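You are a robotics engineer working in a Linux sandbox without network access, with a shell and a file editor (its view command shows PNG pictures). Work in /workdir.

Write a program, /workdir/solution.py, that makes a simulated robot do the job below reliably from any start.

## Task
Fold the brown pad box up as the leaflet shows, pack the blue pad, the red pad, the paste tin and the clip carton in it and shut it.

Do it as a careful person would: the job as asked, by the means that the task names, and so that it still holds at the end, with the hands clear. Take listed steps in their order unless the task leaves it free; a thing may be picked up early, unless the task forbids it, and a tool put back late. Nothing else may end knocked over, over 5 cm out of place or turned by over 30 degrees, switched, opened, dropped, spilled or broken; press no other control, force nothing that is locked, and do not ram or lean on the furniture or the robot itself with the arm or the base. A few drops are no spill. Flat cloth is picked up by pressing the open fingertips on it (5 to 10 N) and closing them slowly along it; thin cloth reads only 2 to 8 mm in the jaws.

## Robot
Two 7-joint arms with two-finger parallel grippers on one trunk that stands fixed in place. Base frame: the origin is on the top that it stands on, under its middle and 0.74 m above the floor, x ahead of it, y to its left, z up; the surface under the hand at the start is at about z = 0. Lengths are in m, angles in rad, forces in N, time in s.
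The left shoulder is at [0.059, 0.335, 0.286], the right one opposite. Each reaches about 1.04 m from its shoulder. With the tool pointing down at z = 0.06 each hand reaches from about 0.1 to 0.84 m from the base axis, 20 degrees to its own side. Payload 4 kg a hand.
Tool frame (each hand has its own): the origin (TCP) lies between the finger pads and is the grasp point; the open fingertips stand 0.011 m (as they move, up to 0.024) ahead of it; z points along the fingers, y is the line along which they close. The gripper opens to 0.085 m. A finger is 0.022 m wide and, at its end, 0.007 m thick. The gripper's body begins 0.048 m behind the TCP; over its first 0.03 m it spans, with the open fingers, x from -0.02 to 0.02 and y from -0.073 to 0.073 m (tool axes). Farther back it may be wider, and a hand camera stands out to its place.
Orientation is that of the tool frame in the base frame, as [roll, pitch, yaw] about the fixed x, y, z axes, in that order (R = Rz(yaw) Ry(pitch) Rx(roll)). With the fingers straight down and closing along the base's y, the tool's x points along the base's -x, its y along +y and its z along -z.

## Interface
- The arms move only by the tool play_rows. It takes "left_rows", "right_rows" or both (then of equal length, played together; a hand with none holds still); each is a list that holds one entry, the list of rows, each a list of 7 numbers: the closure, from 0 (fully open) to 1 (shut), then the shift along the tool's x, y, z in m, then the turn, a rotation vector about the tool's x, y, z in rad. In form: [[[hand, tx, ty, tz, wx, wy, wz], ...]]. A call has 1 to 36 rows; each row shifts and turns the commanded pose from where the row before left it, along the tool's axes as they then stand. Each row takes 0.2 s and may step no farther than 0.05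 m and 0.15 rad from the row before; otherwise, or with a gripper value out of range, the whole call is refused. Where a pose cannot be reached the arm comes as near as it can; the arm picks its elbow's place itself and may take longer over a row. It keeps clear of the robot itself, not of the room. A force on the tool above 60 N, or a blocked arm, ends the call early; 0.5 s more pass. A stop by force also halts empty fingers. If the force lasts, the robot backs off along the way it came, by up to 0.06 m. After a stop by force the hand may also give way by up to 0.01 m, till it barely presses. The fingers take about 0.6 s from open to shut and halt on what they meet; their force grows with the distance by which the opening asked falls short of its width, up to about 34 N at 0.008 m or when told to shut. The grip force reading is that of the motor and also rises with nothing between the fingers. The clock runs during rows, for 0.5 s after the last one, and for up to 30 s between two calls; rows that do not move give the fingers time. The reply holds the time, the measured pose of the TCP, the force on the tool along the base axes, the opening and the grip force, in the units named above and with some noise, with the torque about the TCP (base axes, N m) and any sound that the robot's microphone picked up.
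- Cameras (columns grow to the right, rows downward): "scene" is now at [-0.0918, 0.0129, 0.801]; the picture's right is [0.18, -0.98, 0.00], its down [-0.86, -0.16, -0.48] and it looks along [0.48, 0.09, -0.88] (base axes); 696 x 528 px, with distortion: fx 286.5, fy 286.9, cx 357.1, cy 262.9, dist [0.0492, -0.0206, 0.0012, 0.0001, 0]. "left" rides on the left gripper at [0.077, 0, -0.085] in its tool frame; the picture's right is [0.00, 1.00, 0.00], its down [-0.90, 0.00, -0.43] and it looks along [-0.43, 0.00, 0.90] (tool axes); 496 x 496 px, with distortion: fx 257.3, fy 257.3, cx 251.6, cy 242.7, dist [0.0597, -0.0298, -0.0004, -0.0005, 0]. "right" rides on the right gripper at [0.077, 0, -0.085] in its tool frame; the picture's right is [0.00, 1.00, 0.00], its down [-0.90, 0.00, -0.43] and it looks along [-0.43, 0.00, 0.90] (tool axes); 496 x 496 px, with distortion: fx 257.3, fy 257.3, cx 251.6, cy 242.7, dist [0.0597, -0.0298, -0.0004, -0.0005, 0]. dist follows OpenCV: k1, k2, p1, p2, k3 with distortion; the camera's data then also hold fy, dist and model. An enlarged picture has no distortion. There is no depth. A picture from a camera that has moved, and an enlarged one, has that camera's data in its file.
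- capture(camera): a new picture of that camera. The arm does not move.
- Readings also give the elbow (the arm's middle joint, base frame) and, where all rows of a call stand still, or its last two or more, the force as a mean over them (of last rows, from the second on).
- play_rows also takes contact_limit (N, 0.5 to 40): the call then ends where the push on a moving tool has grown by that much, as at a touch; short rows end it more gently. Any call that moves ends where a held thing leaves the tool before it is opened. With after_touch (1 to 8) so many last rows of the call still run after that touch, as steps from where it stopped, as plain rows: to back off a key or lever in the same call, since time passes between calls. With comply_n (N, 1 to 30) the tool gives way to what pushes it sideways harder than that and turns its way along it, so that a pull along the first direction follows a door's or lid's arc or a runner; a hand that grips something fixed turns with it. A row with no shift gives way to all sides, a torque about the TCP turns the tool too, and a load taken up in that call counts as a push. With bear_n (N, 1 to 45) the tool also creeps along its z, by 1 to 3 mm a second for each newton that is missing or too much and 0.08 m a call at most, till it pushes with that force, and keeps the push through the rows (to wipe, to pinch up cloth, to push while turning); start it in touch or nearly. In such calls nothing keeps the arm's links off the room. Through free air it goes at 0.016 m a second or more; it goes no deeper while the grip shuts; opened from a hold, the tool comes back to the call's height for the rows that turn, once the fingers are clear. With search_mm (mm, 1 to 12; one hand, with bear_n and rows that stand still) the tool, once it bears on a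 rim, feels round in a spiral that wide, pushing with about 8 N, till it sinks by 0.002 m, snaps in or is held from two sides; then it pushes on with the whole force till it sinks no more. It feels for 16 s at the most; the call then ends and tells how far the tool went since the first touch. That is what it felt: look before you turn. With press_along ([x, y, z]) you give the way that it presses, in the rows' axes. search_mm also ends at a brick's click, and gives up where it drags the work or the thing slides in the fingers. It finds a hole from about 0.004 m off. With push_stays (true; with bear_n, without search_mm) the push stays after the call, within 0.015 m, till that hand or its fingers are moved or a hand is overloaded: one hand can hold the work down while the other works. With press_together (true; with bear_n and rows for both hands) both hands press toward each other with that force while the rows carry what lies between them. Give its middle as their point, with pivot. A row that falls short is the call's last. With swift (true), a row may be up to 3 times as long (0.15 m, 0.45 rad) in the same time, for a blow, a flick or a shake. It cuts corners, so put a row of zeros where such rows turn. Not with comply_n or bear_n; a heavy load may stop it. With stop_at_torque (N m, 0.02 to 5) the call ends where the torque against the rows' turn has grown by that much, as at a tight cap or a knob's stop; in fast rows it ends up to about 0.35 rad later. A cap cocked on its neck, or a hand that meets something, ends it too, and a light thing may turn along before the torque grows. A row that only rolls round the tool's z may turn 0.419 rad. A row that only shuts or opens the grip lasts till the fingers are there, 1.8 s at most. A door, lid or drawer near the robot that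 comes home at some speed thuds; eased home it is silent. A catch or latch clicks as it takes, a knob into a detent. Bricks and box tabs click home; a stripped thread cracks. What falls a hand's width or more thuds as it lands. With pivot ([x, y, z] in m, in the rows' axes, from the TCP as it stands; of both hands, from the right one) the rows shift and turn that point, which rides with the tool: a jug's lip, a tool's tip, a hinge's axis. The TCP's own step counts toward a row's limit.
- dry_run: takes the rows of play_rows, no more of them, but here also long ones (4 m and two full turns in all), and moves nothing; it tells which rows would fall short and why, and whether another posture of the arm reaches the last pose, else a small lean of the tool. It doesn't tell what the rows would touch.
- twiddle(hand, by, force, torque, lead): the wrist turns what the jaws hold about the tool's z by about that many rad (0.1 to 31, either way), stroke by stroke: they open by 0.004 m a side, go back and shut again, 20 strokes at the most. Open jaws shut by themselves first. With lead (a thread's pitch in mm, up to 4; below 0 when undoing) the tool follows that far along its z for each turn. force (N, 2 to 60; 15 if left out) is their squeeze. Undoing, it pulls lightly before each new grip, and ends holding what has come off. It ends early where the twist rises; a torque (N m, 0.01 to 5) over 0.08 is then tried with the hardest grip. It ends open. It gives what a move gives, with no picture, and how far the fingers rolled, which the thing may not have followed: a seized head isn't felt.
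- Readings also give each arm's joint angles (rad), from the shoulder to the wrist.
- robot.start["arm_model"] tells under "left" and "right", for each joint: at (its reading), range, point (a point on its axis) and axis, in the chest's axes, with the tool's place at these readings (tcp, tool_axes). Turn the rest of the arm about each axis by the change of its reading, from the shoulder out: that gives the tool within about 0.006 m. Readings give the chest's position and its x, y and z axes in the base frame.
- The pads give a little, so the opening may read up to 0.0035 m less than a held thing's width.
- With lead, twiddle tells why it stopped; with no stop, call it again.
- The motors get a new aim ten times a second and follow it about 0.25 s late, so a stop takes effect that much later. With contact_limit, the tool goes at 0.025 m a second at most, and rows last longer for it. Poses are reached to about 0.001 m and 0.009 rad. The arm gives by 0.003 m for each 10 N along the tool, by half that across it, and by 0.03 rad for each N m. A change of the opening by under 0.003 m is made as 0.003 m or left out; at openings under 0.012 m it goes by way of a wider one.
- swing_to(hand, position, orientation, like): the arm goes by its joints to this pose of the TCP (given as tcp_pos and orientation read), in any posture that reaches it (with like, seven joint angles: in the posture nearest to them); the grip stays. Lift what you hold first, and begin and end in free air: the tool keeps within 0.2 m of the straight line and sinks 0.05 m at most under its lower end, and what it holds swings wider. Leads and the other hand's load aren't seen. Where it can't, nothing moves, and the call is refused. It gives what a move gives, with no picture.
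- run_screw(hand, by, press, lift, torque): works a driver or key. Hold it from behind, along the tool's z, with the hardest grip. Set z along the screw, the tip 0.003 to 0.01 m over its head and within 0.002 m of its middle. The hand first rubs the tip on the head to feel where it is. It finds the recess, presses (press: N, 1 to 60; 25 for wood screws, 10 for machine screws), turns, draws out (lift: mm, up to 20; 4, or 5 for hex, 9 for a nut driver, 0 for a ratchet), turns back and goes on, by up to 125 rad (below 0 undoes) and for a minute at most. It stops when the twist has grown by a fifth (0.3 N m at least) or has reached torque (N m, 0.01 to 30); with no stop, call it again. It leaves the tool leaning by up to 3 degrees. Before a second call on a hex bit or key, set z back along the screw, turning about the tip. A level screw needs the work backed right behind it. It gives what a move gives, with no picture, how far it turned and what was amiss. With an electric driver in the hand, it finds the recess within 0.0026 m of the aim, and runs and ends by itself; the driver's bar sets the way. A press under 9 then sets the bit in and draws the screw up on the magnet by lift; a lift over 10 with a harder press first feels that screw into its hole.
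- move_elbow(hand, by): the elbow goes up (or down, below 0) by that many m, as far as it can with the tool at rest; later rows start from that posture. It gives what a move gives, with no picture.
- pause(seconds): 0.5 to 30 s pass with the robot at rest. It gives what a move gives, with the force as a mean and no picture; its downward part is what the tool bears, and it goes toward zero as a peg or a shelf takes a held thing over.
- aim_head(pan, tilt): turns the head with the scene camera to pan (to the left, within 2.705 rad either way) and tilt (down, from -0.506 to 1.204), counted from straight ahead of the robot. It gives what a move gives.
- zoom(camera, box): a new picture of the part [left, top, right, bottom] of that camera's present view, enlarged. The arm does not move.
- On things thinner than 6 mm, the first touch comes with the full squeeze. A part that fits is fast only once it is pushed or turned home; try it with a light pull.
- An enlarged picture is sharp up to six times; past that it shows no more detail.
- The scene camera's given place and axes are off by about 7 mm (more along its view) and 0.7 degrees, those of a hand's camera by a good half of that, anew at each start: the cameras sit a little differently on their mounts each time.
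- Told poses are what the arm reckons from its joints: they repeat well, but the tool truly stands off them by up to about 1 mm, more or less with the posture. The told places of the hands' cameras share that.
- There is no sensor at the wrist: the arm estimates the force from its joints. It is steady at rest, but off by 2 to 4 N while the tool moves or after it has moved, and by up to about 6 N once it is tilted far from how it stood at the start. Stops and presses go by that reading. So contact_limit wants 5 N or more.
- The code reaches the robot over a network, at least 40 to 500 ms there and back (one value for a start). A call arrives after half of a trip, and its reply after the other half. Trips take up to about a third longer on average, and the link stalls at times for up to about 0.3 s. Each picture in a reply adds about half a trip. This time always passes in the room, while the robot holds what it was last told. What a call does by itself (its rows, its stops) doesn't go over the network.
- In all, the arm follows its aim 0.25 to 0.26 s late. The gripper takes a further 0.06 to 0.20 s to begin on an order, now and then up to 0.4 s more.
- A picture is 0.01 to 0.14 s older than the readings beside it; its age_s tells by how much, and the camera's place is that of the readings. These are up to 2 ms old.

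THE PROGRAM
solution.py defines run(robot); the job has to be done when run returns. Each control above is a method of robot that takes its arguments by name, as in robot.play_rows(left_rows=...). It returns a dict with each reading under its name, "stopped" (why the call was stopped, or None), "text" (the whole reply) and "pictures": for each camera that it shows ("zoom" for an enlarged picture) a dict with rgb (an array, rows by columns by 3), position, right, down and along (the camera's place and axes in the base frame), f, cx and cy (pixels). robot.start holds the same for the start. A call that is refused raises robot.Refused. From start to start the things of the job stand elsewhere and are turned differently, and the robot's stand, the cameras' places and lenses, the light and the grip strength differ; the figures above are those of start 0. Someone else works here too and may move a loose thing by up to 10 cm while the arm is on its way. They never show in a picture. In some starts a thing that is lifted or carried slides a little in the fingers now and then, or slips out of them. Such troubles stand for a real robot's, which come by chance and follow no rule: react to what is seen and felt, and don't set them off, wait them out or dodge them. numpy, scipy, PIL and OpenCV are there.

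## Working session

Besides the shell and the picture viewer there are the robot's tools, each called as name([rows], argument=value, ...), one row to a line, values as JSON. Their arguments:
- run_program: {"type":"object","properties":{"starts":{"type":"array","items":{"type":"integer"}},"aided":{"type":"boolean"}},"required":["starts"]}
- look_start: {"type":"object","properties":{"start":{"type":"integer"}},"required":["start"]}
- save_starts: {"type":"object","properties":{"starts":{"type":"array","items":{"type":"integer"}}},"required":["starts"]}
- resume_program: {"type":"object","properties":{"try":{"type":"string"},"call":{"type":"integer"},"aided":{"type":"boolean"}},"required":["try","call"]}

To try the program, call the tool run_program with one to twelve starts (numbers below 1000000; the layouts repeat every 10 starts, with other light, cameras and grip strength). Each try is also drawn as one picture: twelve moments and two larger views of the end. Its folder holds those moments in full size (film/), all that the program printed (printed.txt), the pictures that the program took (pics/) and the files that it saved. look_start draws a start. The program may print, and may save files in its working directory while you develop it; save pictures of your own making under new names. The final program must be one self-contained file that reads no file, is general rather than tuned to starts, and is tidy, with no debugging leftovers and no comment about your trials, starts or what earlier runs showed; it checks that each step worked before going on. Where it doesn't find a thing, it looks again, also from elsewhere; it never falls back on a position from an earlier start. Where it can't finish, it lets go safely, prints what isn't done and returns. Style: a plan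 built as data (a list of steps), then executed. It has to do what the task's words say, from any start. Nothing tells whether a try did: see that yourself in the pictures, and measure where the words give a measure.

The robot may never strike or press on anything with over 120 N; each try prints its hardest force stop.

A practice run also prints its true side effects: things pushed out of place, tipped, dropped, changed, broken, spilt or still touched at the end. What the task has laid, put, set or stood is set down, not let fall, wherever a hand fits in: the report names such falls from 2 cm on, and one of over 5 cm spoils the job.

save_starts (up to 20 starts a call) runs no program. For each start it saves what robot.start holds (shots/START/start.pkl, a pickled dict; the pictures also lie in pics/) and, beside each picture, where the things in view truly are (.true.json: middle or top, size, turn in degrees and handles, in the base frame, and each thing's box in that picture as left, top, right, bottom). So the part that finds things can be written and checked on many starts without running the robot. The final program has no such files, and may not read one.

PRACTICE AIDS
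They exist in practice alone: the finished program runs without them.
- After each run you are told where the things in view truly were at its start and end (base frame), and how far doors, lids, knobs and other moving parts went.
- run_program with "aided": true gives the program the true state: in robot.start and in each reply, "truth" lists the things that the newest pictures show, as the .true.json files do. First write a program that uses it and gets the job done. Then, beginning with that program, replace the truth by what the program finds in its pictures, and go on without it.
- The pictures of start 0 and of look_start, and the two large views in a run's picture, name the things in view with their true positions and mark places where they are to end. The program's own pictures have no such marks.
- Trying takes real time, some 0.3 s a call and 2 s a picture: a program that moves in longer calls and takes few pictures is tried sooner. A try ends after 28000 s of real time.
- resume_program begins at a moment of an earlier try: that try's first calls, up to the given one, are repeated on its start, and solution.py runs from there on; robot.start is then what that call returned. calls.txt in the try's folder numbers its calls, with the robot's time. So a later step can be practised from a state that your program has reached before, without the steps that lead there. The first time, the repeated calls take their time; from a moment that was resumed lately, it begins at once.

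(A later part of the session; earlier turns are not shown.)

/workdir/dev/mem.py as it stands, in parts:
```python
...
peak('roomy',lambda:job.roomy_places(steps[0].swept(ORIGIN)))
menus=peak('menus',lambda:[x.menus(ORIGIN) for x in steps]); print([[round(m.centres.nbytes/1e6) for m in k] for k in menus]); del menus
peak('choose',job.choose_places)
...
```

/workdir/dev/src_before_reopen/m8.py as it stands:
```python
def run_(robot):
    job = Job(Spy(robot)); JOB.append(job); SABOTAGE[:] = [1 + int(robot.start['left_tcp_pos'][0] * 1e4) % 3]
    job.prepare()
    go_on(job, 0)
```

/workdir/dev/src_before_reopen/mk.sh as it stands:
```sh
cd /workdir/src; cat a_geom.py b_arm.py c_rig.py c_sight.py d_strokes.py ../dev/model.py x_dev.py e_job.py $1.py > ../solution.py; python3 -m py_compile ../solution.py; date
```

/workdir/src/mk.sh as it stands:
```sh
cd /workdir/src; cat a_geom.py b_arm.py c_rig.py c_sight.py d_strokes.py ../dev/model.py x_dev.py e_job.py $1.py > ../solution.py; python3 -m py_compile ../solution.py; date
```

```bash
cd /workdir; cat src/b_arm.py
```

```text
# ---------------------------------------------------------------- the robot's shape

FINGER_HALF_WIDTH, FINGER_THICKNESS, SHUT_REACH = 0.011, 0.0065, 0.024
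FULL_OPENING = 0.085
Pose = namedtuple("Pose", "at axes opening")

# Capsules (end, end, radius) round the camera mast with its foot, bracket and head.
MAST = [((0, 0, 0.1), (-0.16, 0, 0.72), 0.04), ((0, 0, 0), (0, 0, 0.045), 0.048),
        ((-0.09, 0, 0.085), (0.058, 0, 0.085), 0.022), ((-0.16, 0, 0.8), (-0.16, 0, 0.84), 0.095)]
MAST = [(np.array(a, float), np.array(b, float), r) for a, b, r in MAST]


def closure(opening):
    return float(np.interp(opening, [0, 0.0211, 0.0419, 0.0643, 0.085], [1, 0.75, 0.5, 0.25, 0]))


def reach(opening):
    """How far the fingertips stand ahead of the TCP."""
    return np.sqrt(0.0572 ** 2 - (opening / 2 - 0.0063) ** 2) - 0.033


def hand_spheres(opening):
    """Centres (tool frame) and radii; the first FINGERTIPS of them may touch the work."""
    w, tip = opening / 2, reach(opening)
    rows = [(0, s * (w + y), tip - z, r) for y, z, r in ((0.002, 0.01, 0.01), (0.005, 0.028, 0.012)) for s in (1, -1)]
    rows += [(0, s * (w * 0.95 + 0.017), tip - 0.052, 0.017) for s in (1, -1)]
    rows += [(0, s * (w * 0.25 + 0.04), -0.062, 0.022) for s in (1, -1)]
    rows += [(0, 0, -0.07, 0.025), (0, 0, -0.11, 0.04), (0.077, 0, -0.095, 0.025)]
    rows += [(0.055, s * 0.022, -0.165, 0.028) for s in (1, -1)]
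    rows += [(0, 0, z, 0.045) for z in (-0.16, -0.21, -0.26, -0.31)]
    rows = np.array(rows)
    return rows[:, :3], rows[:, 3]


FINGERTIPS = 4
LINK_RADII = np.array([0.052] * 7 + [0.047] * 4)


class Arm:
    """Kinematics of one arm, for many postures at once."""

    def __init__(self, model, chest):
        self.readings = np.array(model["at"])
        self.axes = unit(model["axis"])
        self.points = np.array(model["point"]) + chest
        self.tcp = np.array(model["tcp"]) + chest
        self.tool = Rotation.from_matrix(np.array(model["tool_axes"]).T).as_matrix()
        self.low, self.high = np.array(model["range"]).T
        tcp, self.upright_tool, points, axes = self.forward(np.zeros(7))
        self.signs = np.sign(axes[:, 1] + axes[:, 2])
        self.shoulder = np.array([points[0, 0], points[0, 1], points[1, 2]])
        self.upper, self.fore, self.hand = np.diff([points[1, 2], points[3, 2], points[5, 2], tcp[2]])
        self.column = (self.shoulder * [1, 1, 0], self.shoulder, 0.07)

    def forward(self, joints):
        rotation, shift = np.eye(3), np.zeros(joints.shape[:-1] + (3,))
        points, axes = [], []
        for j in range(7):
            points.append(rotation @ self.points[j] + shift)
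            axes.append(rotation @ self.axes[j] + 0 * shift)
            rotation = rotation @ about(self.axes[j], joints[..., j] - self.readings[j])
            shift = points[-1] - rotation @ self.points[j]
        return rotation @ self.tcp + shift, rotation @ self.tool, np.stack(points, -2), np.stack(axes, -2)

    def elbow(self, wrist, swivel):
        """The elbow's place, swung out of the upright plane, and the room left in its bend."""
        span = norm(wrist - self.shoulder, axis=-1, keepdims=True)
        along = (wrist - self.shoulder) / span
        across = unit(np.cross(along, UP))
        cosine = (span ** 2 - self.upper ** 2 - self.fore ** 2) / (2 * self.upper * self.fore)
        bend = np.arccos(np.clip(cosine[..., 0], -1, 1))
        ahead = (span ** 2 + self.upper ** 2 - self.fore ** 2) / (2 * span)
        aside = np.sqrt(np.maximum(self.upper ** 2 - ahead ** 2, 1e-6))
        out = np.cross(across, along) * np.cos(swivel) + across * np.sin(swivel)
        return self.shoulder + along * ahead + out * aside, np.minimum(bend - 0.4, self.high[3] - bend)

    def inverse(self, elbow, wrist, axes):
        """Joint angles for both ways of bending the wrist, stacked on a new first axis."""
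        upper, fore = unit(elbow - self.shoulder), unit(wrist - elbow)
        hinge = unit(np.cross(upper, fore))
        q1 = np.arctan2(upper[..., 1], upper[..., 0])
        q2 = np.arccos(np.clip(upper[..., 2], -1, 1))
        side = np.stack([-np.sin(q1), np.cos(q1), 0 * q1], -1)
        q3 = np.arctan2((np.cross(side, hinge) * upper).sum(-1), (side * hinge).sum(-1))
        q4 = np.arccos(np.clip((upper * fore).sum(-1), -1, 1))
        rest = np.stack([np.cross(hinge, fore), hinge, fore], -2) @ axes @ self.upright_tool.T
        q5 = np.arctan2(rest[..., 1, 2], rest[..., 0, 2])
        q6 = np.arccos(np.clip(rest[..., 2, 2], -1, 1))
        q7 = np.arctan2(rest[..., 2, 1], -rest[..., 2, 0])
        both = [np.stack([q1, q2, q3, q4, q5 + flip, q6 * np.cos(flip), q7 + flip], -1) for flip in (0, np.pi)]
        return wrap(np.array(both) * self.signs)

    def links(self, elbow, wrist):
        """Sphere centres along the upper arm and the forearm."""
        upper = [self.shoulder + (elbow - self.shoulder) * f for f in np.linspace(0.2, 1, 7)]
        fore = [elbow + (wrist - elbow) * f for f in (0.2, 0.4, 0.6, 0.8)]
        return np.stack(upper + fore, -2)

    def fence(self, centres):
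        """How far spheres keep from the plane behind the mast, which an arm does not reach through."""
        x, y, z = np.moveaxis(centres, -1, 0)
        return np.hypot(y - 0.15 * self.shoulder[1], np.maximum(x + 0.26 * z, 0)).min(-1) - 0.03

    def spheres(self, joints, opening):
        tcp, axes, points, _ = self.forward(joints)
        offsets, radii = hand_spheres(opening)
        hand = tcp[..., None, :] + offsets @ np.swapaxes(axes, -1, -2)
        links = self.links(points[..., 3, :], points[..., 5, :])
        return np.concatenate([hand, links], -2), np.concatenate([radii, LINK_RADII])


# ---------------------------------------------------------------- the bench

CELL = 0.0125
CELLS = np.arange(-64, 64) * CELL
GROUND = np.stack(np.meshgrid(CELLS, CELLS, [0.0], indexing="ij"), -1)[:, :, 0]


def depth_in(mask):
    """How far each cell lies inside a mask; below zero outside it."""
    return (ndimage.distance_transform_edt(mask) - ndimage.distance_transform_edt(~mask)) * CELL


class Bench:
    """Where the bench is clear, and how far a point in space is from whatever stands on or round it."""

    def __init__(self, wood, things, board):
        self.board = board
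        self.wood, self.things = wood, things  #D
        self.footing, self.leeway, self.berth = depth_in(wood), -depth_in(things | board), -depth_in(things)
        heights = np.where(things, np.minimum(3 * depth_in(things), 0.25), 0.001 * ~wood)
        heights[board] = 0.03
        # Behind the robot the arms stay over the bench, for a wall may stand where it ends.
        sides = ConvexHull(GROUND[wood][:, :2]).equations
        rear = sides[sides[:, 0] < -0.3]
        heights[(GROUND[..., :2] @ rear[:, :2].T + rear[:, 2]).max(-1, initial=0) > 0] = 1.0
        self.field = ndimage.distance_transform_edt(heights[..., None] <= np.arange(30) * CELL) * CELL - CELL / 2

    @staticmethod
    def cells(points):
        index = np.rint((points - [CELLS[0], CELLS[0], 0]) / CELL).astype(int)
        return tuple(np.moveaxis(np.clip(index, 0, [len(CELLS) - 1, len(CELLS) - 1, 29]), -1, 0))

    def support(self, points):
        """How far each point lies inside the bench's edge."""
        return self.footing[self.cells(points)[:2]]

    def margin(self, points):
        """How far each point lies from the things on the bench."""
        return self.leeway[self.cells(points)[:2]]

    def apart(self, points):
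        """The same, but for the board."""
        return self.berth[self.cells(points)[:2]]

    def room(self, centres, radii):
        return (self.field[self.cells(centres)] - radii).min(-1)


# ---------------------------------------------------------------- choosing how to do a stroke

SWIVELS = rad(np.array([0, -20, 20, -40, 40, -60, 60, -80, 80]))
HOVER = 0.1
ENOUGH = 0.025
Option = namedtuple("Option", "penalty keys axes place")
Menu = namedtuple("Menu", "options at axes centres clear first", defaults=[0])
Way = namedtuple("Way", "hand option cost joints start centres")
HAND_RADII = hand_spheres(0)[1]
BODY_RADII = np.concatenate([HAND_RADII, LINK_RADII])


def hovering(pose, height=HOVER):
    """The pose raised so that the fingertips are at least that high."""
    tip = pose.at[2] + pose.axes[2, 2] * reach(pose.opening) - abs(pose.axes[2, 1]) * pose.opening / 2
    return pose._replace(at=pose.at + UP * max(height - tip, 0.0))


def tightness(clearance):
    return np.where(clearance < 0, np.inf, 3 * np.maximum(1 - clearance / ENOUGH, 0) ** 2)


def to_capsules(centres, radii, capsules):
    return np.min([(to_segment(centres, a, b) - radii).min(-1) - r for a, b, r in capsules], 0)


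def make_menu(options, obstacles=()):
    """The options in which the hand clears the bench and, at each key pose, (points, how many spheres may touch)."""
    at = np.array([[key.at for key in option.keys] for option in options])
    axes = np.array([[key.axes for key in option.keys] for option in options])
    shapes = np.array([hand_spheres(key.opening)[0] for key in options[0].keys])
    centres = at[:, :, None] + shapes @ np.swapaxes(axes, -1, -2)
    clear = (centres[..., 2] - HAND_RADII)[..., FINGERTIPS:].min((1, 2))
    for k, (points, first) in enumerate(obstacles):
        clear = np.minimum(clear, 2 * gap(centres[:, k, first:], HAND_RADII[first:], points, 0.002))
    kept = np.flatnonzero(clear > 0)
    return Menu([options[i] for i in kept], at[kept], axes[kept], centres[kept], clear[kept])


def placed(menu, box):
    """A menu that was made in the box's own frame, for the place where the box lies."""
    rotation, shift = box.frame()
    return menu._replace(at=menu.at @ rotation.T + shift, axes=rotation @ menu.axes,
                         centres=menu.centres @ rotation.T + shift)


def ways(arms, hand, menu, bench, now=None, most=None, tried=()):
    """The options that this hand can carry out, each in its two best postures, the cheapest first."""
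    if not menu:
        return []
    arm = arms[hand]
    fixed = MAST + [arms[OTHER[hand]].column]
    wrist = menu.at - menu.axes[..., 2] * arm.hand
    clear = np.minimum(menu.clear, to_capsules(menu.centres, HAND_RADII, fixed + [arm.column]).min(1))
    clear = np.min([clear, arm.fence(menu.centres).min(1),
                    bench.room(menu.centres[..., menu.first:, :], HAND_RADII[menu.first:]).min(1)], 0)
    alive = np.flatnonzero((clear > 0) & (arm.elbow(wrist, 0.0)[1].min(1) > 0.04))
    if not len(alive):
        return []
    wrist, axes = wrist[alive, None], menu.axes[alive, None]
    elbow, _ = arm.elbow(wrist, SWIVELS[:, None, None])
    links = arm.links(elbow, wrist)
    room = np.min([to_capsules(links, LINK_RADII, fixed), bench.room(links, LINK_RADII), arm.fence(links),
                   links[..., 2].min(-1) - 0.12], (0, -1))
    joints = arm.inverse(elbow, wrist, axes)
    joints[..., 1:, :] = joints[..., :1, :] + np.cumsum(wrap(np.diff(joints, axis=-2)), -2)
    margin = np.minimum(joints - arm.low, arm.high - joints).min((-1, -2))
    cost = (np.array([menu.options[i].penalty for i in alive])[:, None] + 0.3 * np.abs(SWIVELS)
            + tightness(np.minimum(clear[alive, None], room))
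            + np.where(margin < 0.04, np.inf, 1.5 * np.maximum(1 - margin / 0.3, 0) ** 2)
            + np.abs(np.diff(joints, axis=-2)).max((-1, -2), initial=0.8) - 0.8)
    if now is not None:
        cost = cost + 0.12 * np.abs(joints[..., 0, :] - now).max(-1)
    for way in tried:
        cost = cost + (way.hand == hand) * np.exp(-norm(joints[..., 0, :] - way.joints, axis=-1) ** 2 / 0.5)
    bend, cost = cost.argmin(0), cost.min(0)
    cost[cost > np.sort(cost, 1)[:, 1:2]] = np.inf
    order = np.argsort(cost, None)[:np.isfinite(cost).sum()]
    if most and len(order) > most:
        order = np.append(order[:(most + 1) // 2], order[np.linspace((most + 1) // 2, len(order) - 1, most // 2, dtype=int)])
    return [Way(hand, menu.options[alive[n]], cost[n, s], joints[bend[n, s], n, s, 0],
                Pose(menu.at[alive[n], 0], menu.axes[alive[n], 0], menu.options[alive[n]].keys[0].opening),
                np.concatenate([menu.centres[alive[n]], links[n, s]], -2))
            for n, s in zip(*np.unravel_index(order, cost.shape))]


def pairs(workers, helpers, stroke, count=1):
    """The cheapest (cost, worker, helper) in which the two arms keep clear of each other."""
    found = []
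    if not helpers:
        return found
    bodies = np.array([helper.centres for helper in helpers])
    costs = np.array([helper.cost for helper in helpers])
    spots = np.array([helper.option.place for helper in helpers])
    for worker in workers:
        total = costs + stroke.twist(worker.option.place, spots)
        limit = found[-1][0] - worker.cost if len(found) == count else np.inf
        for mine, theirs in stroke.meetings:
            near = np.flatnonzero(total < limit)
            swept = worker.centres[mine].reshape(-1, 3)
            room = gap(bodies[near, theirs], BODY_RADII, swept, np.resize(BODY_RADII, len(swept)))
            total[near] += tightness(room - 0.016)
        if total.min() < limit:
            found.append((worker.cost + total.min(), worker, helpers[total.argmin()]))
            found = sorted(found, key=lambda pair: pair[0])[:count]
    return found
```

```bash
cd /workdir; cat src/c_rig.py; cat src/m1.py src/m8.py src/mr.py; cat dev/mkres.py; cat /tmp/rec.txt
```

```text
# ---------------------------------------------------------------- moving the arms

POSTURES = np.array([[-2.95, -0.5, -1.8, 0.6, -2.95, -1.95, -2.95], [2.95, 1.5, 1.8, 2.48, 2.95, 1.95, 2.95]])
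TUCKED = np.array([0, -0.3, 0, 2.25, 0, 1.19, 0])
RAISED = np.array([0, 0.15, 0, 1.65, 0, 1.34, 0])


class Rig:
    """The robot, with the poses that its hands were last told to take."""

    def __init__(self, robot):
        self.robot = robot
        self.reading = robot.start
        chest = np.array(robot.start["chest position"])
        self.arms = {hand: Arm(robot.start["arm_model"][hand], chest) for hand in HANDS}
        self.aim = {hand: self.measured(hand) for hand in HANDS}
        self.random = np.random.default_rng(0)
        self.bench = None

    def call(self, control, **arguments):
        reply = getattr(self.robot, control)(**arguments)
        if "left_tcp_pos" in reply:
            self.reading = reply
        return reply

    def measured(self, hand):
        axes = Rotation.from_euler("xyz", self.reading[hand + "_orientation"]).as_matrix()
        opening = float(np.clip(self.reading[hand + "_gripper_width"], 0, FULL_OPENING))
        return Pose(np.array(self.reading[hand + "_tcp_pos"], float), axes, opening * (opening > 0.002))

    def settle(self, hand):
        """Go on from where the hand has come to stand."""
        self.aim[hand] = self.measured(hand)._replace(opening=self.aim[hand].opening)
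        return self.aim[hand]

    def force(self, hand):
        return np.array(self.reading[hand + "_contact_force"], float)

    def joints(self, hand):
        return np.array(self.reading[hand + "_joint angles"], float)

    def body(self, hand):
        return self.arms[hand].spheres(self.joints(hand), self.aim[hand].opening)

    def shape(self):
        """Spheres round the whole robot but its head."""
        posts = MAST[:-1] + [arm.column for arm in self.arms.values()]
        parts = [(np.linspace(a, b, 24)[:22], np.full(22, r)) for a, b, r in posts] + [self.body(hand) for hand in HANDS]
        return np.vstack([centres for centres, _ in parts]), np.concatenate([radii for _, radii in parts]) + 0.012

    def lag(self, hand):
        """How far the hand stands from where it was sent."""
        return self.measured(hand).at - self.aim[hand].at

    @staticmethod
    def between(start, poses, step):
        """The poses with others put in, so that each is one row from the one before."""
        path = []
        for pose in poses:
            spin = Rotation.from_matrix(start.axes.T @ pose.axes).as_rotvec()
            count = max(1, int(np.ceil(max(norm(pose.at - start.at) / step, norm(spin) / 0.14))))
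            for f in np.arange(1, count + 1) / count:
                path.append(Pose(start.at + (pose.at - start.at) * f,
                                 start.axes @ Rotation.from_rotvec(spin * f).as_matrix(),
                                 start.opening + (pose.opening - start.opening) * f))
            start = pose
        return path

    @staticmethod
    def rows(start, path):
        return [[[closure(b.opening), *map(float, (b.at - a.at) @ a.axes),
                  *map(float, Rotation.from_matrix(a.axes.T @ b.axes).as_rotvec())]
                 for a, b in zip([start] + path, path)]]

    def play(self, poses, step=0.04, carrying=False, **options):
        """Take each hand through its poses; tells whether that ran to its end.

        Card that slides out of half-open fingers also stops the robot, which matters only when carrying."""
        paths = {hand: self.between(self.aim[hand], list(poses[hand]), step) for hand in poses}
        length = max(map(len, paths.values()))
        paths = {hand: path + path[-1:] * (length - len(path)) for hand, path in paths.items()}
        rows = {hand + "_rows": self.rows(self.aim[hand], path[:36]) for hand, path in paths.items()}
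        reply = self.call("play_rows", **rows, **options)
        stopped = reply["stopped"] or ""
        row = re.search(r"row (\d+)", stopped)
        played = int(row[1]) if row else min(length, 36)
        self.aim.update({hand: path[played - 1] for hand, path in paths.items()})
        if stopped:
            aims = dict(self.aim)
            for hand in HANDS:
                self.settle(hand)
            if carrying or "held thing" not in stopped:
                return False
            strayed = [hand for hand in HANDS if hand in paths or norm(aims[hand].at - self.aim[hand].at) > 0.002]
            self.play({hand: [aims[hand]] for hand in strayed}, 0.008)
        return played == length or self.play({hand: path[played:] for hand, path in paths.items()}, step, carrying, **options)

    def move(self, hand, *poses, **options):
        return self.play({hand: poses}, **options)

    def shift(self, hand, by, **options):
        return self.move(hand, self.aim[hand]._replace(at=self.aim[hand].at + by), **options)

    def grip(self, hand, opening):
        if abs(opening - self.aim[hand].opening) > 0.001:
            self.move(hand, self.aim[hand]._replace(opening=opening))

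    def reaches(self, poses):
        """Whether each arm can follow its poses from the posture that it has."""
        reply = self.robot.dry_run(**{hand + "_rows": self.rows(self.aim[hand], list(poses[hand])) for hand in poses})
        return "fall short" not in reply["text"]

    def rise(self, *hands):
        for hand in hands + hands[:-1]:
            pose = hovering(self.aim[hand])
            if pose.at[2] > self.aim[hand].at[2] + 0.005:
                self.move(hand, pose)
                if norm(self.lag(hand)) > 0.004:
                    self.settle(hand)

    def clearance(self, hand, joints, obstacles):
        """The room round an arm that travels through these postures."""
        arm, other = self.arms[hand], self.arms[OTHER[hand]]
        centres, radii = arm.spheres(joints, self.aim[hand].opening)
        n = len(HAND_RADII)
        folded = norm(centres[..., :n, None, :] - centres[..., None, n:n + 5:2, :], axis=-1).min(-1) - radii[:n] - LINK_RADII[0]
        return np.min([to_capsules(centres, radii, MAST + [other.column]), arm.fence(centres),
                       to_capsules(centres[..., :n, :], radii[:n], [arm.column]), folded.min(-1),
                       norm(centres[..., n - 1, :2] - arm.shoulder[:2], axis=-1) - 0.11,
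                       gap(centres, radii, *self.body(OTHER[hand])) - 0.012, (centres[..., 2] - radii).min(-1) - 0.05,
                       gap(centres[..., :n, :], radii[:n], obstacles[obstacles[:, 2] > 0.045], 0.005),
                       self.bench.room(centres, radii)], 0)

    def route(self, hand, goal, obstacles):
        """Postures to pass through on a clear way to the goal, or None."""
        start = self.joints(hand)
        at_start, at_goal = self.clearance(hand, np.array([start, goal]), obstacles)

        def clear(a, b):
            a, b = np.broadcast_arrays(np.atleast_2d(a), b)
            good = np.arange(len(a))
            for samples in (3, 22):
                joints = a[good, None] + (b - a)[good, None] * np.linspace(0, 1, samples + 1)[1:, None]
                wanted = np.minimum(at_start + 0.04 * np.abs(joints - start).max(-1),
                                    at_goal + 0.04 * np.abs(joints - goal).max(-1))
                if len(good):
                    good = good[(self.clearance(hand, joints, obstacles) > np.minimum(wanted, 0.025) - 0.005).all(1)]
            return good

        if at_goal < -0.004:
            return None
        trees = [[[start]], [[goal]]]  # the ways found so far from each end
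        for growth in range(24):
            near, far = (np.array([branch[-1] for branch in tree]) for tree in trees)
            lengths = norm(near[:, None] - far, axis=-1)
            lengths *= self.random.uniform(1, 2, lengths.shape)
            i, j = np.unravel_index(np.argsort(lengths, None)[:200], lengths.shape)
            joined = [trees[0][i[n]] + trees[1][j[n]][::-1] for n in clear(near[i], far[j])]
            if joined:
                rest, route = min(joined, key=lambda way: norm(np.diff(way, axis=0), axis=1).sum()), []
                while len(rest) > 1:
                    rest = rest[1 + max(clear(rest[0], np.array(rest[1:])), default=0):]
                    route.append(rest[0])
                return route
            for tree, tips in zip(trees, (near, far)):
                vias = self.scatter(start, goal, 0.2 + 0.1 * (growth % 6))
                parents = (norm(vias[:, None] - tips, axis=-1) * self.random.uniform(1, 1.5, (len(vias), len(tips)))).argmin(1)
                vias += (tips[parents] - vias) * self.random.uniform(-0.5, 0.9, (len(vias), 1)).clip(0)
                tree += [tree[parents[n]] + [vias[n]] for n in clear(tips[parents], vias)]
        return None

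    def scatter(self, start, goal, spread, count=150):
        """Postures between two others, more or less drawn in."""
        vias = start + (goal - start) * self.random.uniform(0, 1, (count, 7))
        drawn = np.array([TUCKED, RAISED])[self.random.integers(2, size=count)]
        flipped = np.abs(vias[:, 4]) > 1.6
        drawn[flipped, 4:6] = np.column_stack([2.9 * np.sign(vias[:, 4]), -drawn[:, 5]])[flipped]
        vias[:, 1:6] += (drawn - vias)[:, 1:6] * self.random.uniform(0, 1, (count, 1))
        return np.clip(vias + self.random.normal(0, spread, vias.shape) * [1, 0.5, 1, 0.5, 1, 1, 1], *POSTURES)

    def swing(self, hand, goal, pose=None, halvings=3):
        """Go straight by the joints, in hops short enough for swing_to to take the same way; tells whether it did."""
        arm, start = self.arms[hand], self.joints(hand)
        tcp, axes, points, _ = arm.forward(np.linspace(start, goal, 12))
        direct = (to_segment(tcp, tcp[0], tcp[-1] + 1e-6).max() < 0.1 and tcp[:, 2].min() > tcp[[0, -1], 2].min() - 0.03
                  and np.abs(goal - start)[:6].max() < 1.3)
        if direct or not halvings:
            end = pose or Pose(tcp[-1], axes[-1], 0)
            try:
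                reply = self.call("swing_to", hand=hand, position=end.at.tolist(), like=goal.tolist(),
                                  orientation=Rotation.from_matrix(end.axes).as_euler("xyz").tolist())
            except self.robot.Refused:
                print('    room', self.clearance(hand, np.array([start, goal]), np.zeros((0, 3))), start, goal)  #D
                if halvings < 3:
                    return False
            else:
                end = self.measured(hand) if reply["stopped"] else end
                self.aim[hand] = end._replace(opening=self.aim[hand].opening)
                return not reply["stopped"] and norm(self.reading[hand + "_elbow"] - points[-1, 3]) < 0.04
        return self.swing(hand, (start + goal) / 2, None, halvings - 1) and self.swing(hand, goal, pose, halvings - 1)

    def make_room(self, hand, obstacles):
        """Ease a hand away from whatever it stands close to."""
        joints = self.joints(hand) + self.random.normal(0, 0.06, (200, 7))
        room = self.clearance(hand, np.vstack([joints, self.joints(hand)]), obstacles)
        tcp, axes, _, _ = self.arms[hand].forward(joints)
        room[:-1] -= np.maximum(self.aim[hand].at[2] - tcp[:, 2], 0)
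        if room[-1] < 0.008 and room.argmax() < len(joints):
            self.move(hand, Pose(tcp[room.argmax()], axes[room.argmax()], self.aim[hand].opening))

    def travel(self, hand, joints, obstacles, pose=None):
        """Bring an arm through free air to a posture, which is that of the pose if one is given."""
        self.rise(hand)
        if pose and np.abs(joints - self.joints(hand)).max() < 0.03:
            return self.move(hand, pose._replace(opening=self.aim[hand].opening))
        for _ in range(3):
            route = self.route(hand, joints, obstacles)
            if route is None:
                return False
            if all(self.swing(hand, via) for via in route[:-1]) and self.swing(hand, joints, pose):
                return True
            self.make_room(hand, obstacles)
        return False

    def stand_aside(self, hand, centres, obstacles, room=0.08):
        """Take an arm the shortest way to where it is well clear of these points."""
        arm, now = self.arms[hand], self.joints(hand)
        self.rise(hand)
        if gap(*self.body(hand), centres, 0.05) > room:
            return True
        joints = np.array([[pan, *shape[1:6], roll] for pan in np.linspace(-2.9, 2.9, 21) for shape in (TUCKED, RAISED)
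                           for roll in np.clip(now[6] + np.array([-1.5, 0, 1.5]), -2.9, 2.9)])
        cost = (np.abs(joints - now) @ [1, 0.5, 0.3, 0.3, 0.2, 0.2, 0.2]
                + tightness(self.clearance(hand, joints, obstacles) - 0.01)
                + 60 * np.maximum(room - gap(*arm.spheres(joints, self.aim[hand].opening), centres, 0.05), 0))
        return any(self.travel(hand, joints[n], obstacles) for n in np.argsort(cost)[:9:2] if np.isfinite(cost[n]))

    def take_places(self, wanted, obstacles):
        """Bring each hand over the start of its way, in an order that keeps them apart; an idle arm stands aside."""
        self.rise(*HANDS)
        swept = {way.hand: way.centres.reshape(-1, 3) for way in wanted}
        for hand in set(HANDS) - set(swept):
            self.stand_aside(hand, swept[OTHER[hand]], obstacles)
        waiting = {way.hand: way for way in wanted}
        for attempt in range(4):
            for hand in [*waiting, *waiting][:2 * len(waiting) - 1]:
                if hand in waiting and self.travel(hand, waiting[hand].joints, obstacles, waiting[hand].start):
                    del waiting[hand]
            if not waiting:
                return self.play({way.hand: [way.start] for way in wanted})
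            way = list(waiting.values())[attempt % len(waiting)]
            passage = self.arms[way.hand].spheres(np.linspace(self.joints(way.hand), way.joints, 8), 0.0)[0]
            self.stand_aside(OTHER[way.hand], passage.reshape(-1, 3), obstacles, 0.1 + 0.05 * attempt)
            waiting = {way.hand: way, **{other.hand: other for other in wanted}}
        return False

    def bear(self, hand, push, idle=None):
        """Lower a hand that stands on or just over the work till it presses with about that force."""
        depth = 0.004 + push / 5000 if idle is None else 0.002
        idle = self.force(hand)[2] if idle is None else idle
        for _ in range(5):
            self.shift(hand, -UP * depth, step=0.004)
            missing = push - (self.force(hand)[2] - idle)
            if missing < 0.12 * push:
                return True
            depth = min(missing / 2600, 0.006)
        return False


def run_(robot):
    job = Job(Spy(robot)); JOB.append(job)
    job.prepare()
    go_on(job, 0)
def run_(robot):
    h = int(robot.start['left_tcp_pos'][0] * 1e4) % 6
    job = Job(Spy(robot)); JOB.append(job); SABOTAGE[:] = [[0], [0], [3], [], [], []][h]
    print('SAB', SABOTAGE)
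    job.prepare()
    go_on(job, 0)
def run_(robot):
    job = resumed(robot, 'eJztnWlsFGUcxne33ZaCVqlQKSgUI9qY0AiYoOGYXjKUhdoDBJRrj2lny3a77s6mlkMbpeVwAhJGYxq1WLUJFRQxQqPBqXIEE49EIELSD1aI4RAUz0QOnZ0pdre7LXvM7Nvj+X1o0v2/7//3zLHvtN3daV3iK+3HdDLrhSze6HKYrYzApzu9Va7a7JXWajeTXeV1cHaz222uFfjbVroZa7XTw7m9Vk7YIfBGeaTAJzttypAdgklXL+TrLcJGoVTIMulNCfUCa+SNNq7WxfimGMofFTZvUqoJvH6mUFRUNO9fCfmLSccJls35Y47k2jv3UaepC+NOlLWOOCzOb3hx/7Ss9BxBKvPG8mqHzSP4IidazB5GoHVdSCV3tZMT6JwnVykPJLjtVYKphDfanU7GLZgsvinW1QJr4JM8VrPD7JZCsamBsdi04FD5w1rPWnfv3T49R2iQRvEJDrtN2lg+kfP62o1nJ+YPu1xqLt41P6drRIqDKecyPXYb45cnVX5QTpnJSPLuyu1yxRdOLigdM8qeti18a1FAxxq7s6KrfL3oEJ3dtLSrPNxtr2CDjHcoj4ZSpiqlHs6K3L37W1rLApv6Sc/m/nzZwCxW6l4+sdzurvIdDDaju3PIbQ+dr/c90ntydqyphB1nsnj5pKpqr5PrOhl8nQQ2kU32nYRsys1TMEn6ZuTm/Ie3Vlw86G0uFJ/d08GYVtjFr6am2gx7Noj/GD794KH0peKNVfefOl5cIOY36tcWrvNSyskmh+ij632p7wqz/y6kHp89Y82ZB+zU9c4vfpk1wyN+UnHvqDdal1L528+7Zop2sfj5fdcuucpEpavHyjiZPrq2sc2F28wbqIL6w5WZ9VUi0zkpL1nvpdJKR/3x0strxKyMGSemTLCLZ7LrX/txXrHc1csbrWaPsjNYOri3Qel957mStvHFq1so3ft0p/PYNnk72aK+x3vNjVTdxZK2p4oFZfyi3se3/Zm1bOrHTZTur6xld09+7mY2D2fmGPlAJXGsdDopB22YxeFlMl1mm7BcyKKpk0zLwrSV39Li0Vd3/lD59ViaWmVZ8N2VXdcYut2Q9/rGF+ZebpDWGzdj655z+krbktZRDlpsu7E13Tn6xs05VxmaurSuSb+l+Zg0J8Ul7Rsmk7M7lVkdnZVzOj48SovtHQfvybuw08+UY8iwNK6ds1iaNcLqsLsyrWY3V90171R7avOkd+bS4pdLnln/0dnPaIqpPZ7w0/pffQl3pPzewX3eID0tklzSs4qxyceC800U30zaWCmkjqTF3bNquJotT/hv2oTcA4ses05uENgaeWzTtf3vlTnNNNWa/k3yb+cW+21Se5rr5JQ5F5ZLY9fIgRqza/fOO9BCU3tWHHHeVfC9f9/hD1Zv8k4frQTyre4e30Yo26EsmbR4aJqPR2jx/MSrCwsmj2FQRtmvzPBGC+O0siFWqzpTXYN89bRM8b+orwt1Uc/T5egAAAAAAAAAAAAAAABg6KKXICqPPIC+G9L+GAOQ9kcXYBD6I+mjV88fVR9N/OE30g9Of9idCPv1WvnDbDV4/WH10hPw+9e09IduFljT1B+ym3+t53i1/fqexRBGTf0RAz/8BAPEqI85QMz+2ALErifujykAaT/xA0D8CRBjgpjtsQVQQx99AHXsUfvV0kfnV80+IPWEdz5pPWm/avqB6VdPPyD9KuoHol9N/QD0q6q/pT9ojLr6sPwBo4j4u0eqrI/A7xurtj0yvybAP6T9t9AH/4WfnF+TPRK+X4tDcit7L6+wxc0e5St8KkJY32/8hPQ6wvrgnz9I+Mnpyb69RfaTtAMAAABDE/nWIb3cRuBt3CIAAAAAAAAAAAAAAADQT1D1jQna2bVJEJEefsIBBqE/kgBa6In7Ca8/5P1hByDs10ofboDB6w8rgIb6Xv3+NS39oQME1jT1hwzgX9PW3iOA/L3mRhBnSL9lsPs8VuUT7tHo9f9/XCNmfWQ9VF9PI+vR1/ISvT7auwvF3R9KH1uAiFqE1quwAyIZq/YZSFgfAWTt/VEfP3tIP1l9PO2k9aT92Pz+pSftJ6wn7SesH0rrfj/0x1UfnCH++sAERPzdGYjpdaR/8waALISfgIQXINIrIOk1OMSVOJ6XxjD0xF9cGbwvLkFPzt5XAC2lfQSIlzYgAQEpAAAAQAbcIgAAAAAAAAAAAAAAAAAAAAAAAAAAAAAABhAk32cd/E9B4Ycffvjhhx9++Ae5n3gA+OGHn7ifhBoAAAAAAAAA+sR3i4CNgpdPtJodDmFBqcGb/R84mmmL');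 rig = job.rig
    SABOTAGE[:] = [2]; sys.short = 1; job.step = s = PLAN[17][1]; job.look(s.outcomes(), s.moving); job.place = job.box.place
    for r in s.remedies:
        if not r.done(job.box.folds): print('REMEDY', type(r).__name__); job.fold(r)
    job.fold(s); job.leave(); job.look(); MUTE.clear(); show(job.rig,'left','END')
"""mkres.py RUN CALL 'code' : solution.py that goes on from a call of a run"""
import sys,glob,pickle,zlib,base64,os
run,call,code=sys.argv[1],int(sys.argv[2]),sys.argv[3]
f=[g for g in sorted(glob.glob(f'/workdir/runs/{run}/snap_*look.pkl')) if int(g.split('snap_')[1][:4])<=call+int(os.environ.get('AHEAD',0))][-1]
s=pickle.load(open(f,'rb')); s={k:s[k] for k in ('place','folds','firm','mounts','casts','state')}; s['call']=call
open('/workdir/src/mr.py','w').write('def run_(robot):\n    job = resumed(robot, %r); rig = job.rig\n'%base64.b64encode(zlib.compress(pickle.dumps(s))).decode()+''.join('    '+l+'\n' for l in code.split('\n')))
print(f); os.system('sh /workdir/src/mk.sh mr')
SABOTAGE[:] = [2]; sys.short = 1; job.step = s = PLAN[17][1]; job.look(s.outcomes(), s.moving); job.place = job.box.place
for r in s.remedies:
    if not r.done(job.box.folds): print('REMEDY', type(r).__name__); job.fold(r)
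job.fold(s); job.leave(); job.look(); MUTE.clear(); show(job.rig,'left','END')
```

```bash
cd /workdir; sh src/mk.sh m1; cd dev; sed -i 's/print(\[\[round(m.centres.nbytes\/1e6) for m in k\] for k in menus\])/print([[round(m.centres.nbytes\/1e6) for m in k] for k in menus if k])/' mem.py; time python3 mem.py 081_start160; grep -n "def gap" -A16 ../src/a_geom.py; cat env.py
```

```text
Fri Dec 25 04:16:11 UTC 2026
rss at import 108.168
bench            peak 25 MB  base 50  0.1s
roomy            peak 28 MB  base 54  0.3s
menus            peak 34 MB  base 55  5.8s
[[0, 1], [0, 1], [0, 1], [0, 1], [0, 1], [0, 1], [0, 1], [0, 1], [0, 1], [0, 1], [0, 1], [0, 1], [0, 1], [0, 0]]
places 1.9233976882543848 56 301 45s [0.  0.  0.3 0.  0.  0.  0.  0.  0.  0.  0.  0.  0.  0.  0.  0.  0.  0. ]
   from 0 [  0.375  -0.2   -45.003]
choose           peak 112 MB  base 55  54.4s
discover         peak 24 MB  base 183  25.7s
survey           peak 26 MB  base 183  0.2s
recognise        peak 12 MB  base 183  0.2s
track            peak 6 MB  base 183  1.5s
rss 378.196
72:def gap(centres, radii, others, other_radii):
73-    """Smallest gap between each set of spheres (..., n, 3) and some other spheres (m, 3)."""
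74-    if not len(others) or not len(centres):
75-        return np.full(centres.shape[:-2], 1.0)
76-    a, b = centres.reshape(-1, 3).astype(np.float32), others.astype(np.float32)
77-    nearest = []
78-    for part in np.array_split(a, 1 + len(a) * len(b) // 200000):
79-        square = (part * part).sum(1)[:, None] + (b * b).sum(1) - 2 * part @ b.T
80-        nearest.append((np.sqrt(np.maximum(square, 0)) - np.float32(other_radii)).min(1))
81-    return (np.concatenate(nearest).reshape(centres.shape[:-1]) - radii).min(-1)
82-
83-
84-def outside_by(hull, points):
85-    """How far points lie outside a level convex outline; below zero inside it."""
86-    return (points[..., :2] @ hull.equations[:, :2].T + hull.equations[:, 2]).max(-1)
87-
88-
import sys,time,pickle,glob,json; sys.path.insert(0,'/workdir/dev')
import fake, vis, numpy as np
exec(''.join(open('/workdir/src/'+f).read() for f in ('a_geom.py','b_arm.py','c_rig.py','c_sight.py','d_strokes.py','../dev/model.py','x_dev.py','e_job.py')))
def settruth(T):
    TRUTH.clear()
    for t in (T.values() if isinstance(T,dict) else T): TRUTH[t['name'].replace('brown pad box ','')]=t
def overlay(view,rgb,box,k=2,names=PANELS):
    im=cv2.resize(np.clip((rgb/255.)**0.8*255,0,255).astype(np.uint8)[:,:,::-1],None,fx=k,fy=k,interpolation=cv2.INTER_CUBIC)
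    P,D,_=visible_edges(box,view.pose()[0],names); uv,n,c,u=traced(view,P,D,[0])
    for q,cc,uu in zip(uv,c[:,0],u[:,0]):
        x,y=np.rint((q+0.5)*k-0.5).astype(int)
        if 0<=x<im.shape[1]-1 and 0<=y<im.shape[0]-1: im[y:y+2,x:x+2]=(255,0,0) if not uu else (0,255,0) if cc>0.4 else (0,0,255)
    return im
def load(f, mounts=None, casts=None):
    s=pickle.load(open(f,'rb')); settruth(s['truth']); KNOWN.clear(); KNOWN.update(s['folds'])
    s['rgb']=[cv2.imdecode(p['rgb'],1) for c,p in s['pics']]
    s['views']=[View(dict(p,rgb=rgb),c,(mounts or s['mounts'])[c],(casts or s.get('casts') or {}).get(c,np.zeros(2))) for (c,p),rgb in zip(s['pics'],s['rgb'])]
    s['true']=true_box() if TRUTH else None; s['box']=Box(s['place'],s['folds']); return s
def sheet(ims,name='/tmp/a.png',cols=3,h=500):
    ims=[cv2.resize(i,(int(i.shape[1]*h/i.shape[0]),h),interpolation=cv2.INTER_AREA) for i in ims]
    w=max(i.shape[1] for i in ims); ims=[np.pad(i,((0,0),(0,w-i.shape[1]),(0,0))) for i in ims]
    while len(ims)%cols: ims.append(ims[0]*0)
    cv2.imwrite(name,np.vstack([np.hstack(ims[i:i+cols]) for i in range(0,len(ims),cols)]))

def calibrated(run):
    m={c:np.zeros(6) for c in ('scene',*HANDS)}
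    s=load(sorted(glob.glob(f'/workdir/runs/{run}/snap_*calib.pkl'))[-1],m,{'x':0})
    b=align(s['true'],s['views'],(),(0.007,0.005,0.004,0.003,0.002,0.001,0.001),list(m))
    casts={}
    for c in m:
        t=np.vstack([sample(v.tint,v.project(b.points()))[sample(np.uint8(v.brown),v.project(b.points()))>0] for v in s['views'] if v.camera==c])
        casts[c]=np.median(t,0)-CARD_TINT
    return m,casts
def job_of(s):
    """A job in the state of a snap, with a robot that does nothing."""
    class Rb:
        start=dict(s['reading'],arm_model=MODEL); Refused=Exception; calls=0; t=0
    Rb.start.setdefault('chest position',[0,0,0.2858])
    job=Job(Rb()); st=s['state']; job.box=Box(s['place'],s['folds']); job.firm=s['firm']; job.rig.bench=Bench(*st['bench'])
    job.things={k:Thing(np.array(a),h) for k,(a,h) in st['things'].items()}; job.packed={k:Thing(np.array(a),h) for k,(a,h) in st['packed'].items()}
    job.places=dict(zip([x for _,x in PLAN],map(np.array,st['places']))); job.place=job.box.place
    return job
real	1m29.910s
user	1m42.521s
sys	0m0.519s
```

```bash
cd /workdir; cat src/x_dev.py; free -m
```

```text
np.set_printoptions(precision=3, suppress=True, linewidth=170)
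import time, sys
NAMES = {'front': 'front wall', 'rim': 'wall top', 'inner': 'inner wall', 'back': 'back wall', 'lid': 'lid', 'tuck': 'lid flap'}
for a_, b_ in (('left', 'right'), ('right', 'left')):
    NAMES.update({a_ + ' side': b_ + ' side', a_ + ' front ear': b_ + ' front ear', a_ + ' back ear': b_ + ' back ear', a_ + ' wing': b_ + ' lid wing'})
TRUTH = {}
KNOWN = {}
MUTE = set()
class Spy:
    def __init__(s, robot):
        s._r = robot; s.Refused = robot.Refused; s.start = dict(robot.start); s.calls = 0; s.t = robot.start['t']
        if 'arm_model' not in s.start: s.start['arm_model'] = MODEL; s.start['chest position'] = [0, 0, 0.2858]
        s.note(s.start)
    def note(s, r):
        for t in r.get('truth', []) or []: TRUTH[t['name'].replace('brown pad box ', '')] = t
        if r.get('stopped'): print('   STOP', r['stopped'])
        if 't' in r: s.t = r['t']
        for l in r.get('text', '').split('\n'):
            if l and not l.startswith(('t:', 'left_', 'right_', 'chest', 'head', 'every row', 'stopped in', 'stops so far')) and 'fall short' not in l and 'joints allow' not in l and l != 'taken' and 'of its own' not in l: print('    >>', l[:150])
        return r
    def __getattr__(s, k):
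        f = getattr(s._r, k)
        def g(**kw):
            s.calls += 1
            try: r = s.note(f(**kw))
            except s.Refused as e: print('   refused', k, e); raise
            if k == 'swing_to':
                d = np.abs(np.array(r[kw['hand'] + '_joint angles']) - kw['like']).max()
                if d > 0.15: print('   swing off like by %.2f' % d, np.array(r[kw['hand'] + '_joint angles']), np.array(kw['like']))
            if k == 'pause' and 0: pass
            if k == 'dry_run' and 'fall short' in r['text']: print('   dry', r['text'][:260])
            return r
        return g
def true_box():
    t = TRUTH['brown pad box']; a = rad(t['yaw'] - 90)
    if 'left side' in TRUTH and 'right side' in TRUTH:
        l, r = np.array(TRUTH['right side']['pivot']), np.array(TRUTH['left side']['pivot'])
        b = np.arctan2(l[1] - r[1], l[0] - r[0]) - np.pi / 2
        if abs(wrap(2 * (b - a))) < rad(3): a = b
    return Box([*t['centre'][:2], a], dict(KNOWN, **{k: TRUTH[n]['now'] for k, n in NAMES.items() if n in TRUTH}))
def true_things():
    return {k: Thing(np.array([*TRUTH[k]['centre'][:2], TRUTH[k]['foot_top_z'][0]]), rad(TRUTH[k]['yaw'])) for k in ('blue pad', 'red pad', 'paste tin', 'clip carton') if k in TRUTH}
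SHORT = {'front': 'F', 'rim': 'R', 'inner': 'I', 'back': 'B', 'lid': 'L', 'tuck': 'T', 'left side': 'lS', 'right side': 'rS', 'left front ear': 'lfe', 'right front ear': 'rfe', 'left back ear': 'lbe', 'right back ear': 'rbe', 'left wing': 'lW', 'right wing': 'rW'}
JOB = []
def fs(b): return ' '.join('%s%.0f' % (s, b.folds[k]) for k, s in SHORT.items() if abs(b.folds[k]) > 1 and k not in MUTE)
def show(rig, hand, what):
    b = true_box() if TRUTH else JOB[0].box; R = b.frame()[0]
    print('  %-7s' % what, fs(b) if TRUTH or what in ('REST', 'END') else '', '| lag', np.round(rig.lag(hand) @ R * 1e3).astype(int), 'F', np.round(rig.force(hand) @ R).astype(int),
          'w%.0f' % (rig.measured(hand).opening * 1e3), '| %.3f %.3f %.0f' % (*b.place[:2], np.rad2deg(b.place[2])), '#%d %.0fs' % (rig.robot.calls, rig.robot.t))
def err(b, t):
    d = t.local(b.at(0, 0)); return np.array([d[0] * 1e3, d[1] * 1e3, np.rad2deg(wrap(b.place[2] - t.place[2]))]).round(1)
def check(job, best, views, loose=(), fits=(), scores=()):
    c = clearness(best, views); e = err(best, true_box()) if TRUTH else np.zeros(3); KNOWN.update(best.folds)
    if loose or c < 0.6 or norm(e[:2]) > 2 or abs(e[2]) > 0.8 or apart(best.place, job.box.place) > 0.012:
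        print('   SEE %.2f' % c, 'err', e, 'moved %.3f' % apart(best.place, job.box.place), *['| %s %.0f' % ([round(f.folds[k]) for k in loose], s) for f, s in zip(fits, scores) if loose and s > max(scores) - 30], '#%d' % job.rig.robot.calls)
def check_thing(job, name, views, found, middle, radius):
    note(job, views, 'thing', (name, middle.at, radius, middle.heading))
    t = true_things().get(name)
    print('   THING', name[:4], 'r%.2f' % radius, ['%.2f' % a for a, _ in found[:3]], *([((found[0][1].at - t.at) * 1e3).round(0), '%.0f' % np.rad2deg(wrap(2 * (found[0][1].heading - t.heading)) / 2)] if t and found else [found[0][1].at] if found else []), '#%d' % job.rig.robot.calls)

def true_board():
    c = np.array([TRUTH[k]['centre'] for k in ('blue pad', 'red pad', 'paste tin', 'clip carton')]); d = c[0] - c[-1]
    l = np.abs((GROUND - c.mean(0)) @ turn(UP, np.arctan2(d[1], d[0])))
    return (l[..., 1] < 0.075) & (l[..., 0] < 0.17)
import pickle
def keep(name, obj):
    pickle.dump(obj, open(name + '.pkl', 'wb'))
def snap(rig, tag, box=None, cams=('scene', 'left', 'right')):
    pics = {}
    for c in cams:
        if c == 'scene' and box is not None: r = rig.call('zoom', camera=c, box=box); pics[c] = r['pictures']['zoom']
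        else: r = rig.call('capture', camera=c); pics[c] = r['pictures'][c]
    keep('snap_%03d_%s' % (rig.robot.calls, tag), dict(pics=pics, truth=dict(TRUTH), reading={k: v for k, v in rig.reading.items() if k not in ('pictures', 'truth', 'text')}, model=rig.robot.start['arm_model']))
    return pics
def proj(pic, P):
    P = np.asarray(P, float) - pic['position']; z = P @ pic['along']
    return np.stack([pic['f'] * (P @ pic['right']) / z + pic['cx'], pic['f'] * (P @ pic['down']) / z + pic['cy']], -1)

def state_of(job):
    return dict(things={k: t and (t.at.tolist(), float(t.heading)) for k, t in job.things.items()}, packed={k: (t.at.tolist(), float(t.heading)) for k, t in job.packed.items()},
                places=[p.tolist() for p in job.places.values()], bench=job.rig.bench and (job.rig.bench.wood, job.rig.bench.things, job.rig.bench.board))
def note(job, views, tag, judged):
    import copy
    rig = job.rig
    pics = [(v.camera, dict(v.picture, rgb=cv2.imencode('.png', v.picture['rgb'])[1])) for v in views]
    keep('snap_%04d_%s' % (rig.robot.calls, tag), dict(pics=pics, truth=copy.deepcopy(TRUTH), judged=judged, place=job.box.place, folds=job.box.folds, body=rig.shape(), step=getattr(job, 'doing', None),
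         mounts=copy.deepcopy(job.eyes.mounts), casts=dict(job.eyes.casts), firm=dict(job.firm), state=state_of(job), reading={k: v for k, v in rig.reading.items() if k not in ('pictures', 'truth', 'text')}))

def resumed(robot, blob):
    import base64, zlib
    s = pickle.loads(zlib.decompress(base64.b64decode(blob))); st = s['state']
    robot = Spy(robot); job = Job(robot); JOB.append(job); robot.calls = s['call']
    job.box = Box(s['place'], s['folds']); KNOWN.update(s['folds']); job.firm = s['firm']; job.rig.bench = Bench(*st['bench'])
    job.eyes.mounts, job.eyes.casts = s['mounts'], s['casts']
    job.things = {k: Thing(np.array(a), h) for k, (a, h) in st['things'].items()}; job.packed = {k: Thing(np.array(a), h) for k, (a, h) in st['packed'].items()}
    job.places = dict(zip([x for _, x in PLAN], map(np.array, st['places']))); job.place = job.box.place
    job.eyes.scene = job.eyes.view('scene')
    return job
def go_on(job, first, last=17):
    for k, (name, step) in enumerate(PLAN):
        if first <= k <= last:
            print('==', k, name, '#%d' % job.rig.robot.calls); job.doing = k
            job.do(step)
        if k <= last: MUTE.update(p for p in getattr(step, 'result', ()) if 'wing' in p or k == 8)
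        if k == 8 <= last: MUTE.update(('left back ear', 'right back ear'))
    job.leave()
    job.look(); MUTE.clear(); show(job.rig, 'left', 'END')
def run(robot):
    try: run_(robot)
    except Exception as e:
        import traceback; traceback.print_exc(limit=-2, file=sys.stdout)
    print('-' * 1500 * (not hasattr(sys, 'short')))
SABOTAGE = []
               total        used        free      shared  buff/cache   available
Mem:            3984         382        3369          13         495        3602
Swap:              0           0           0
```

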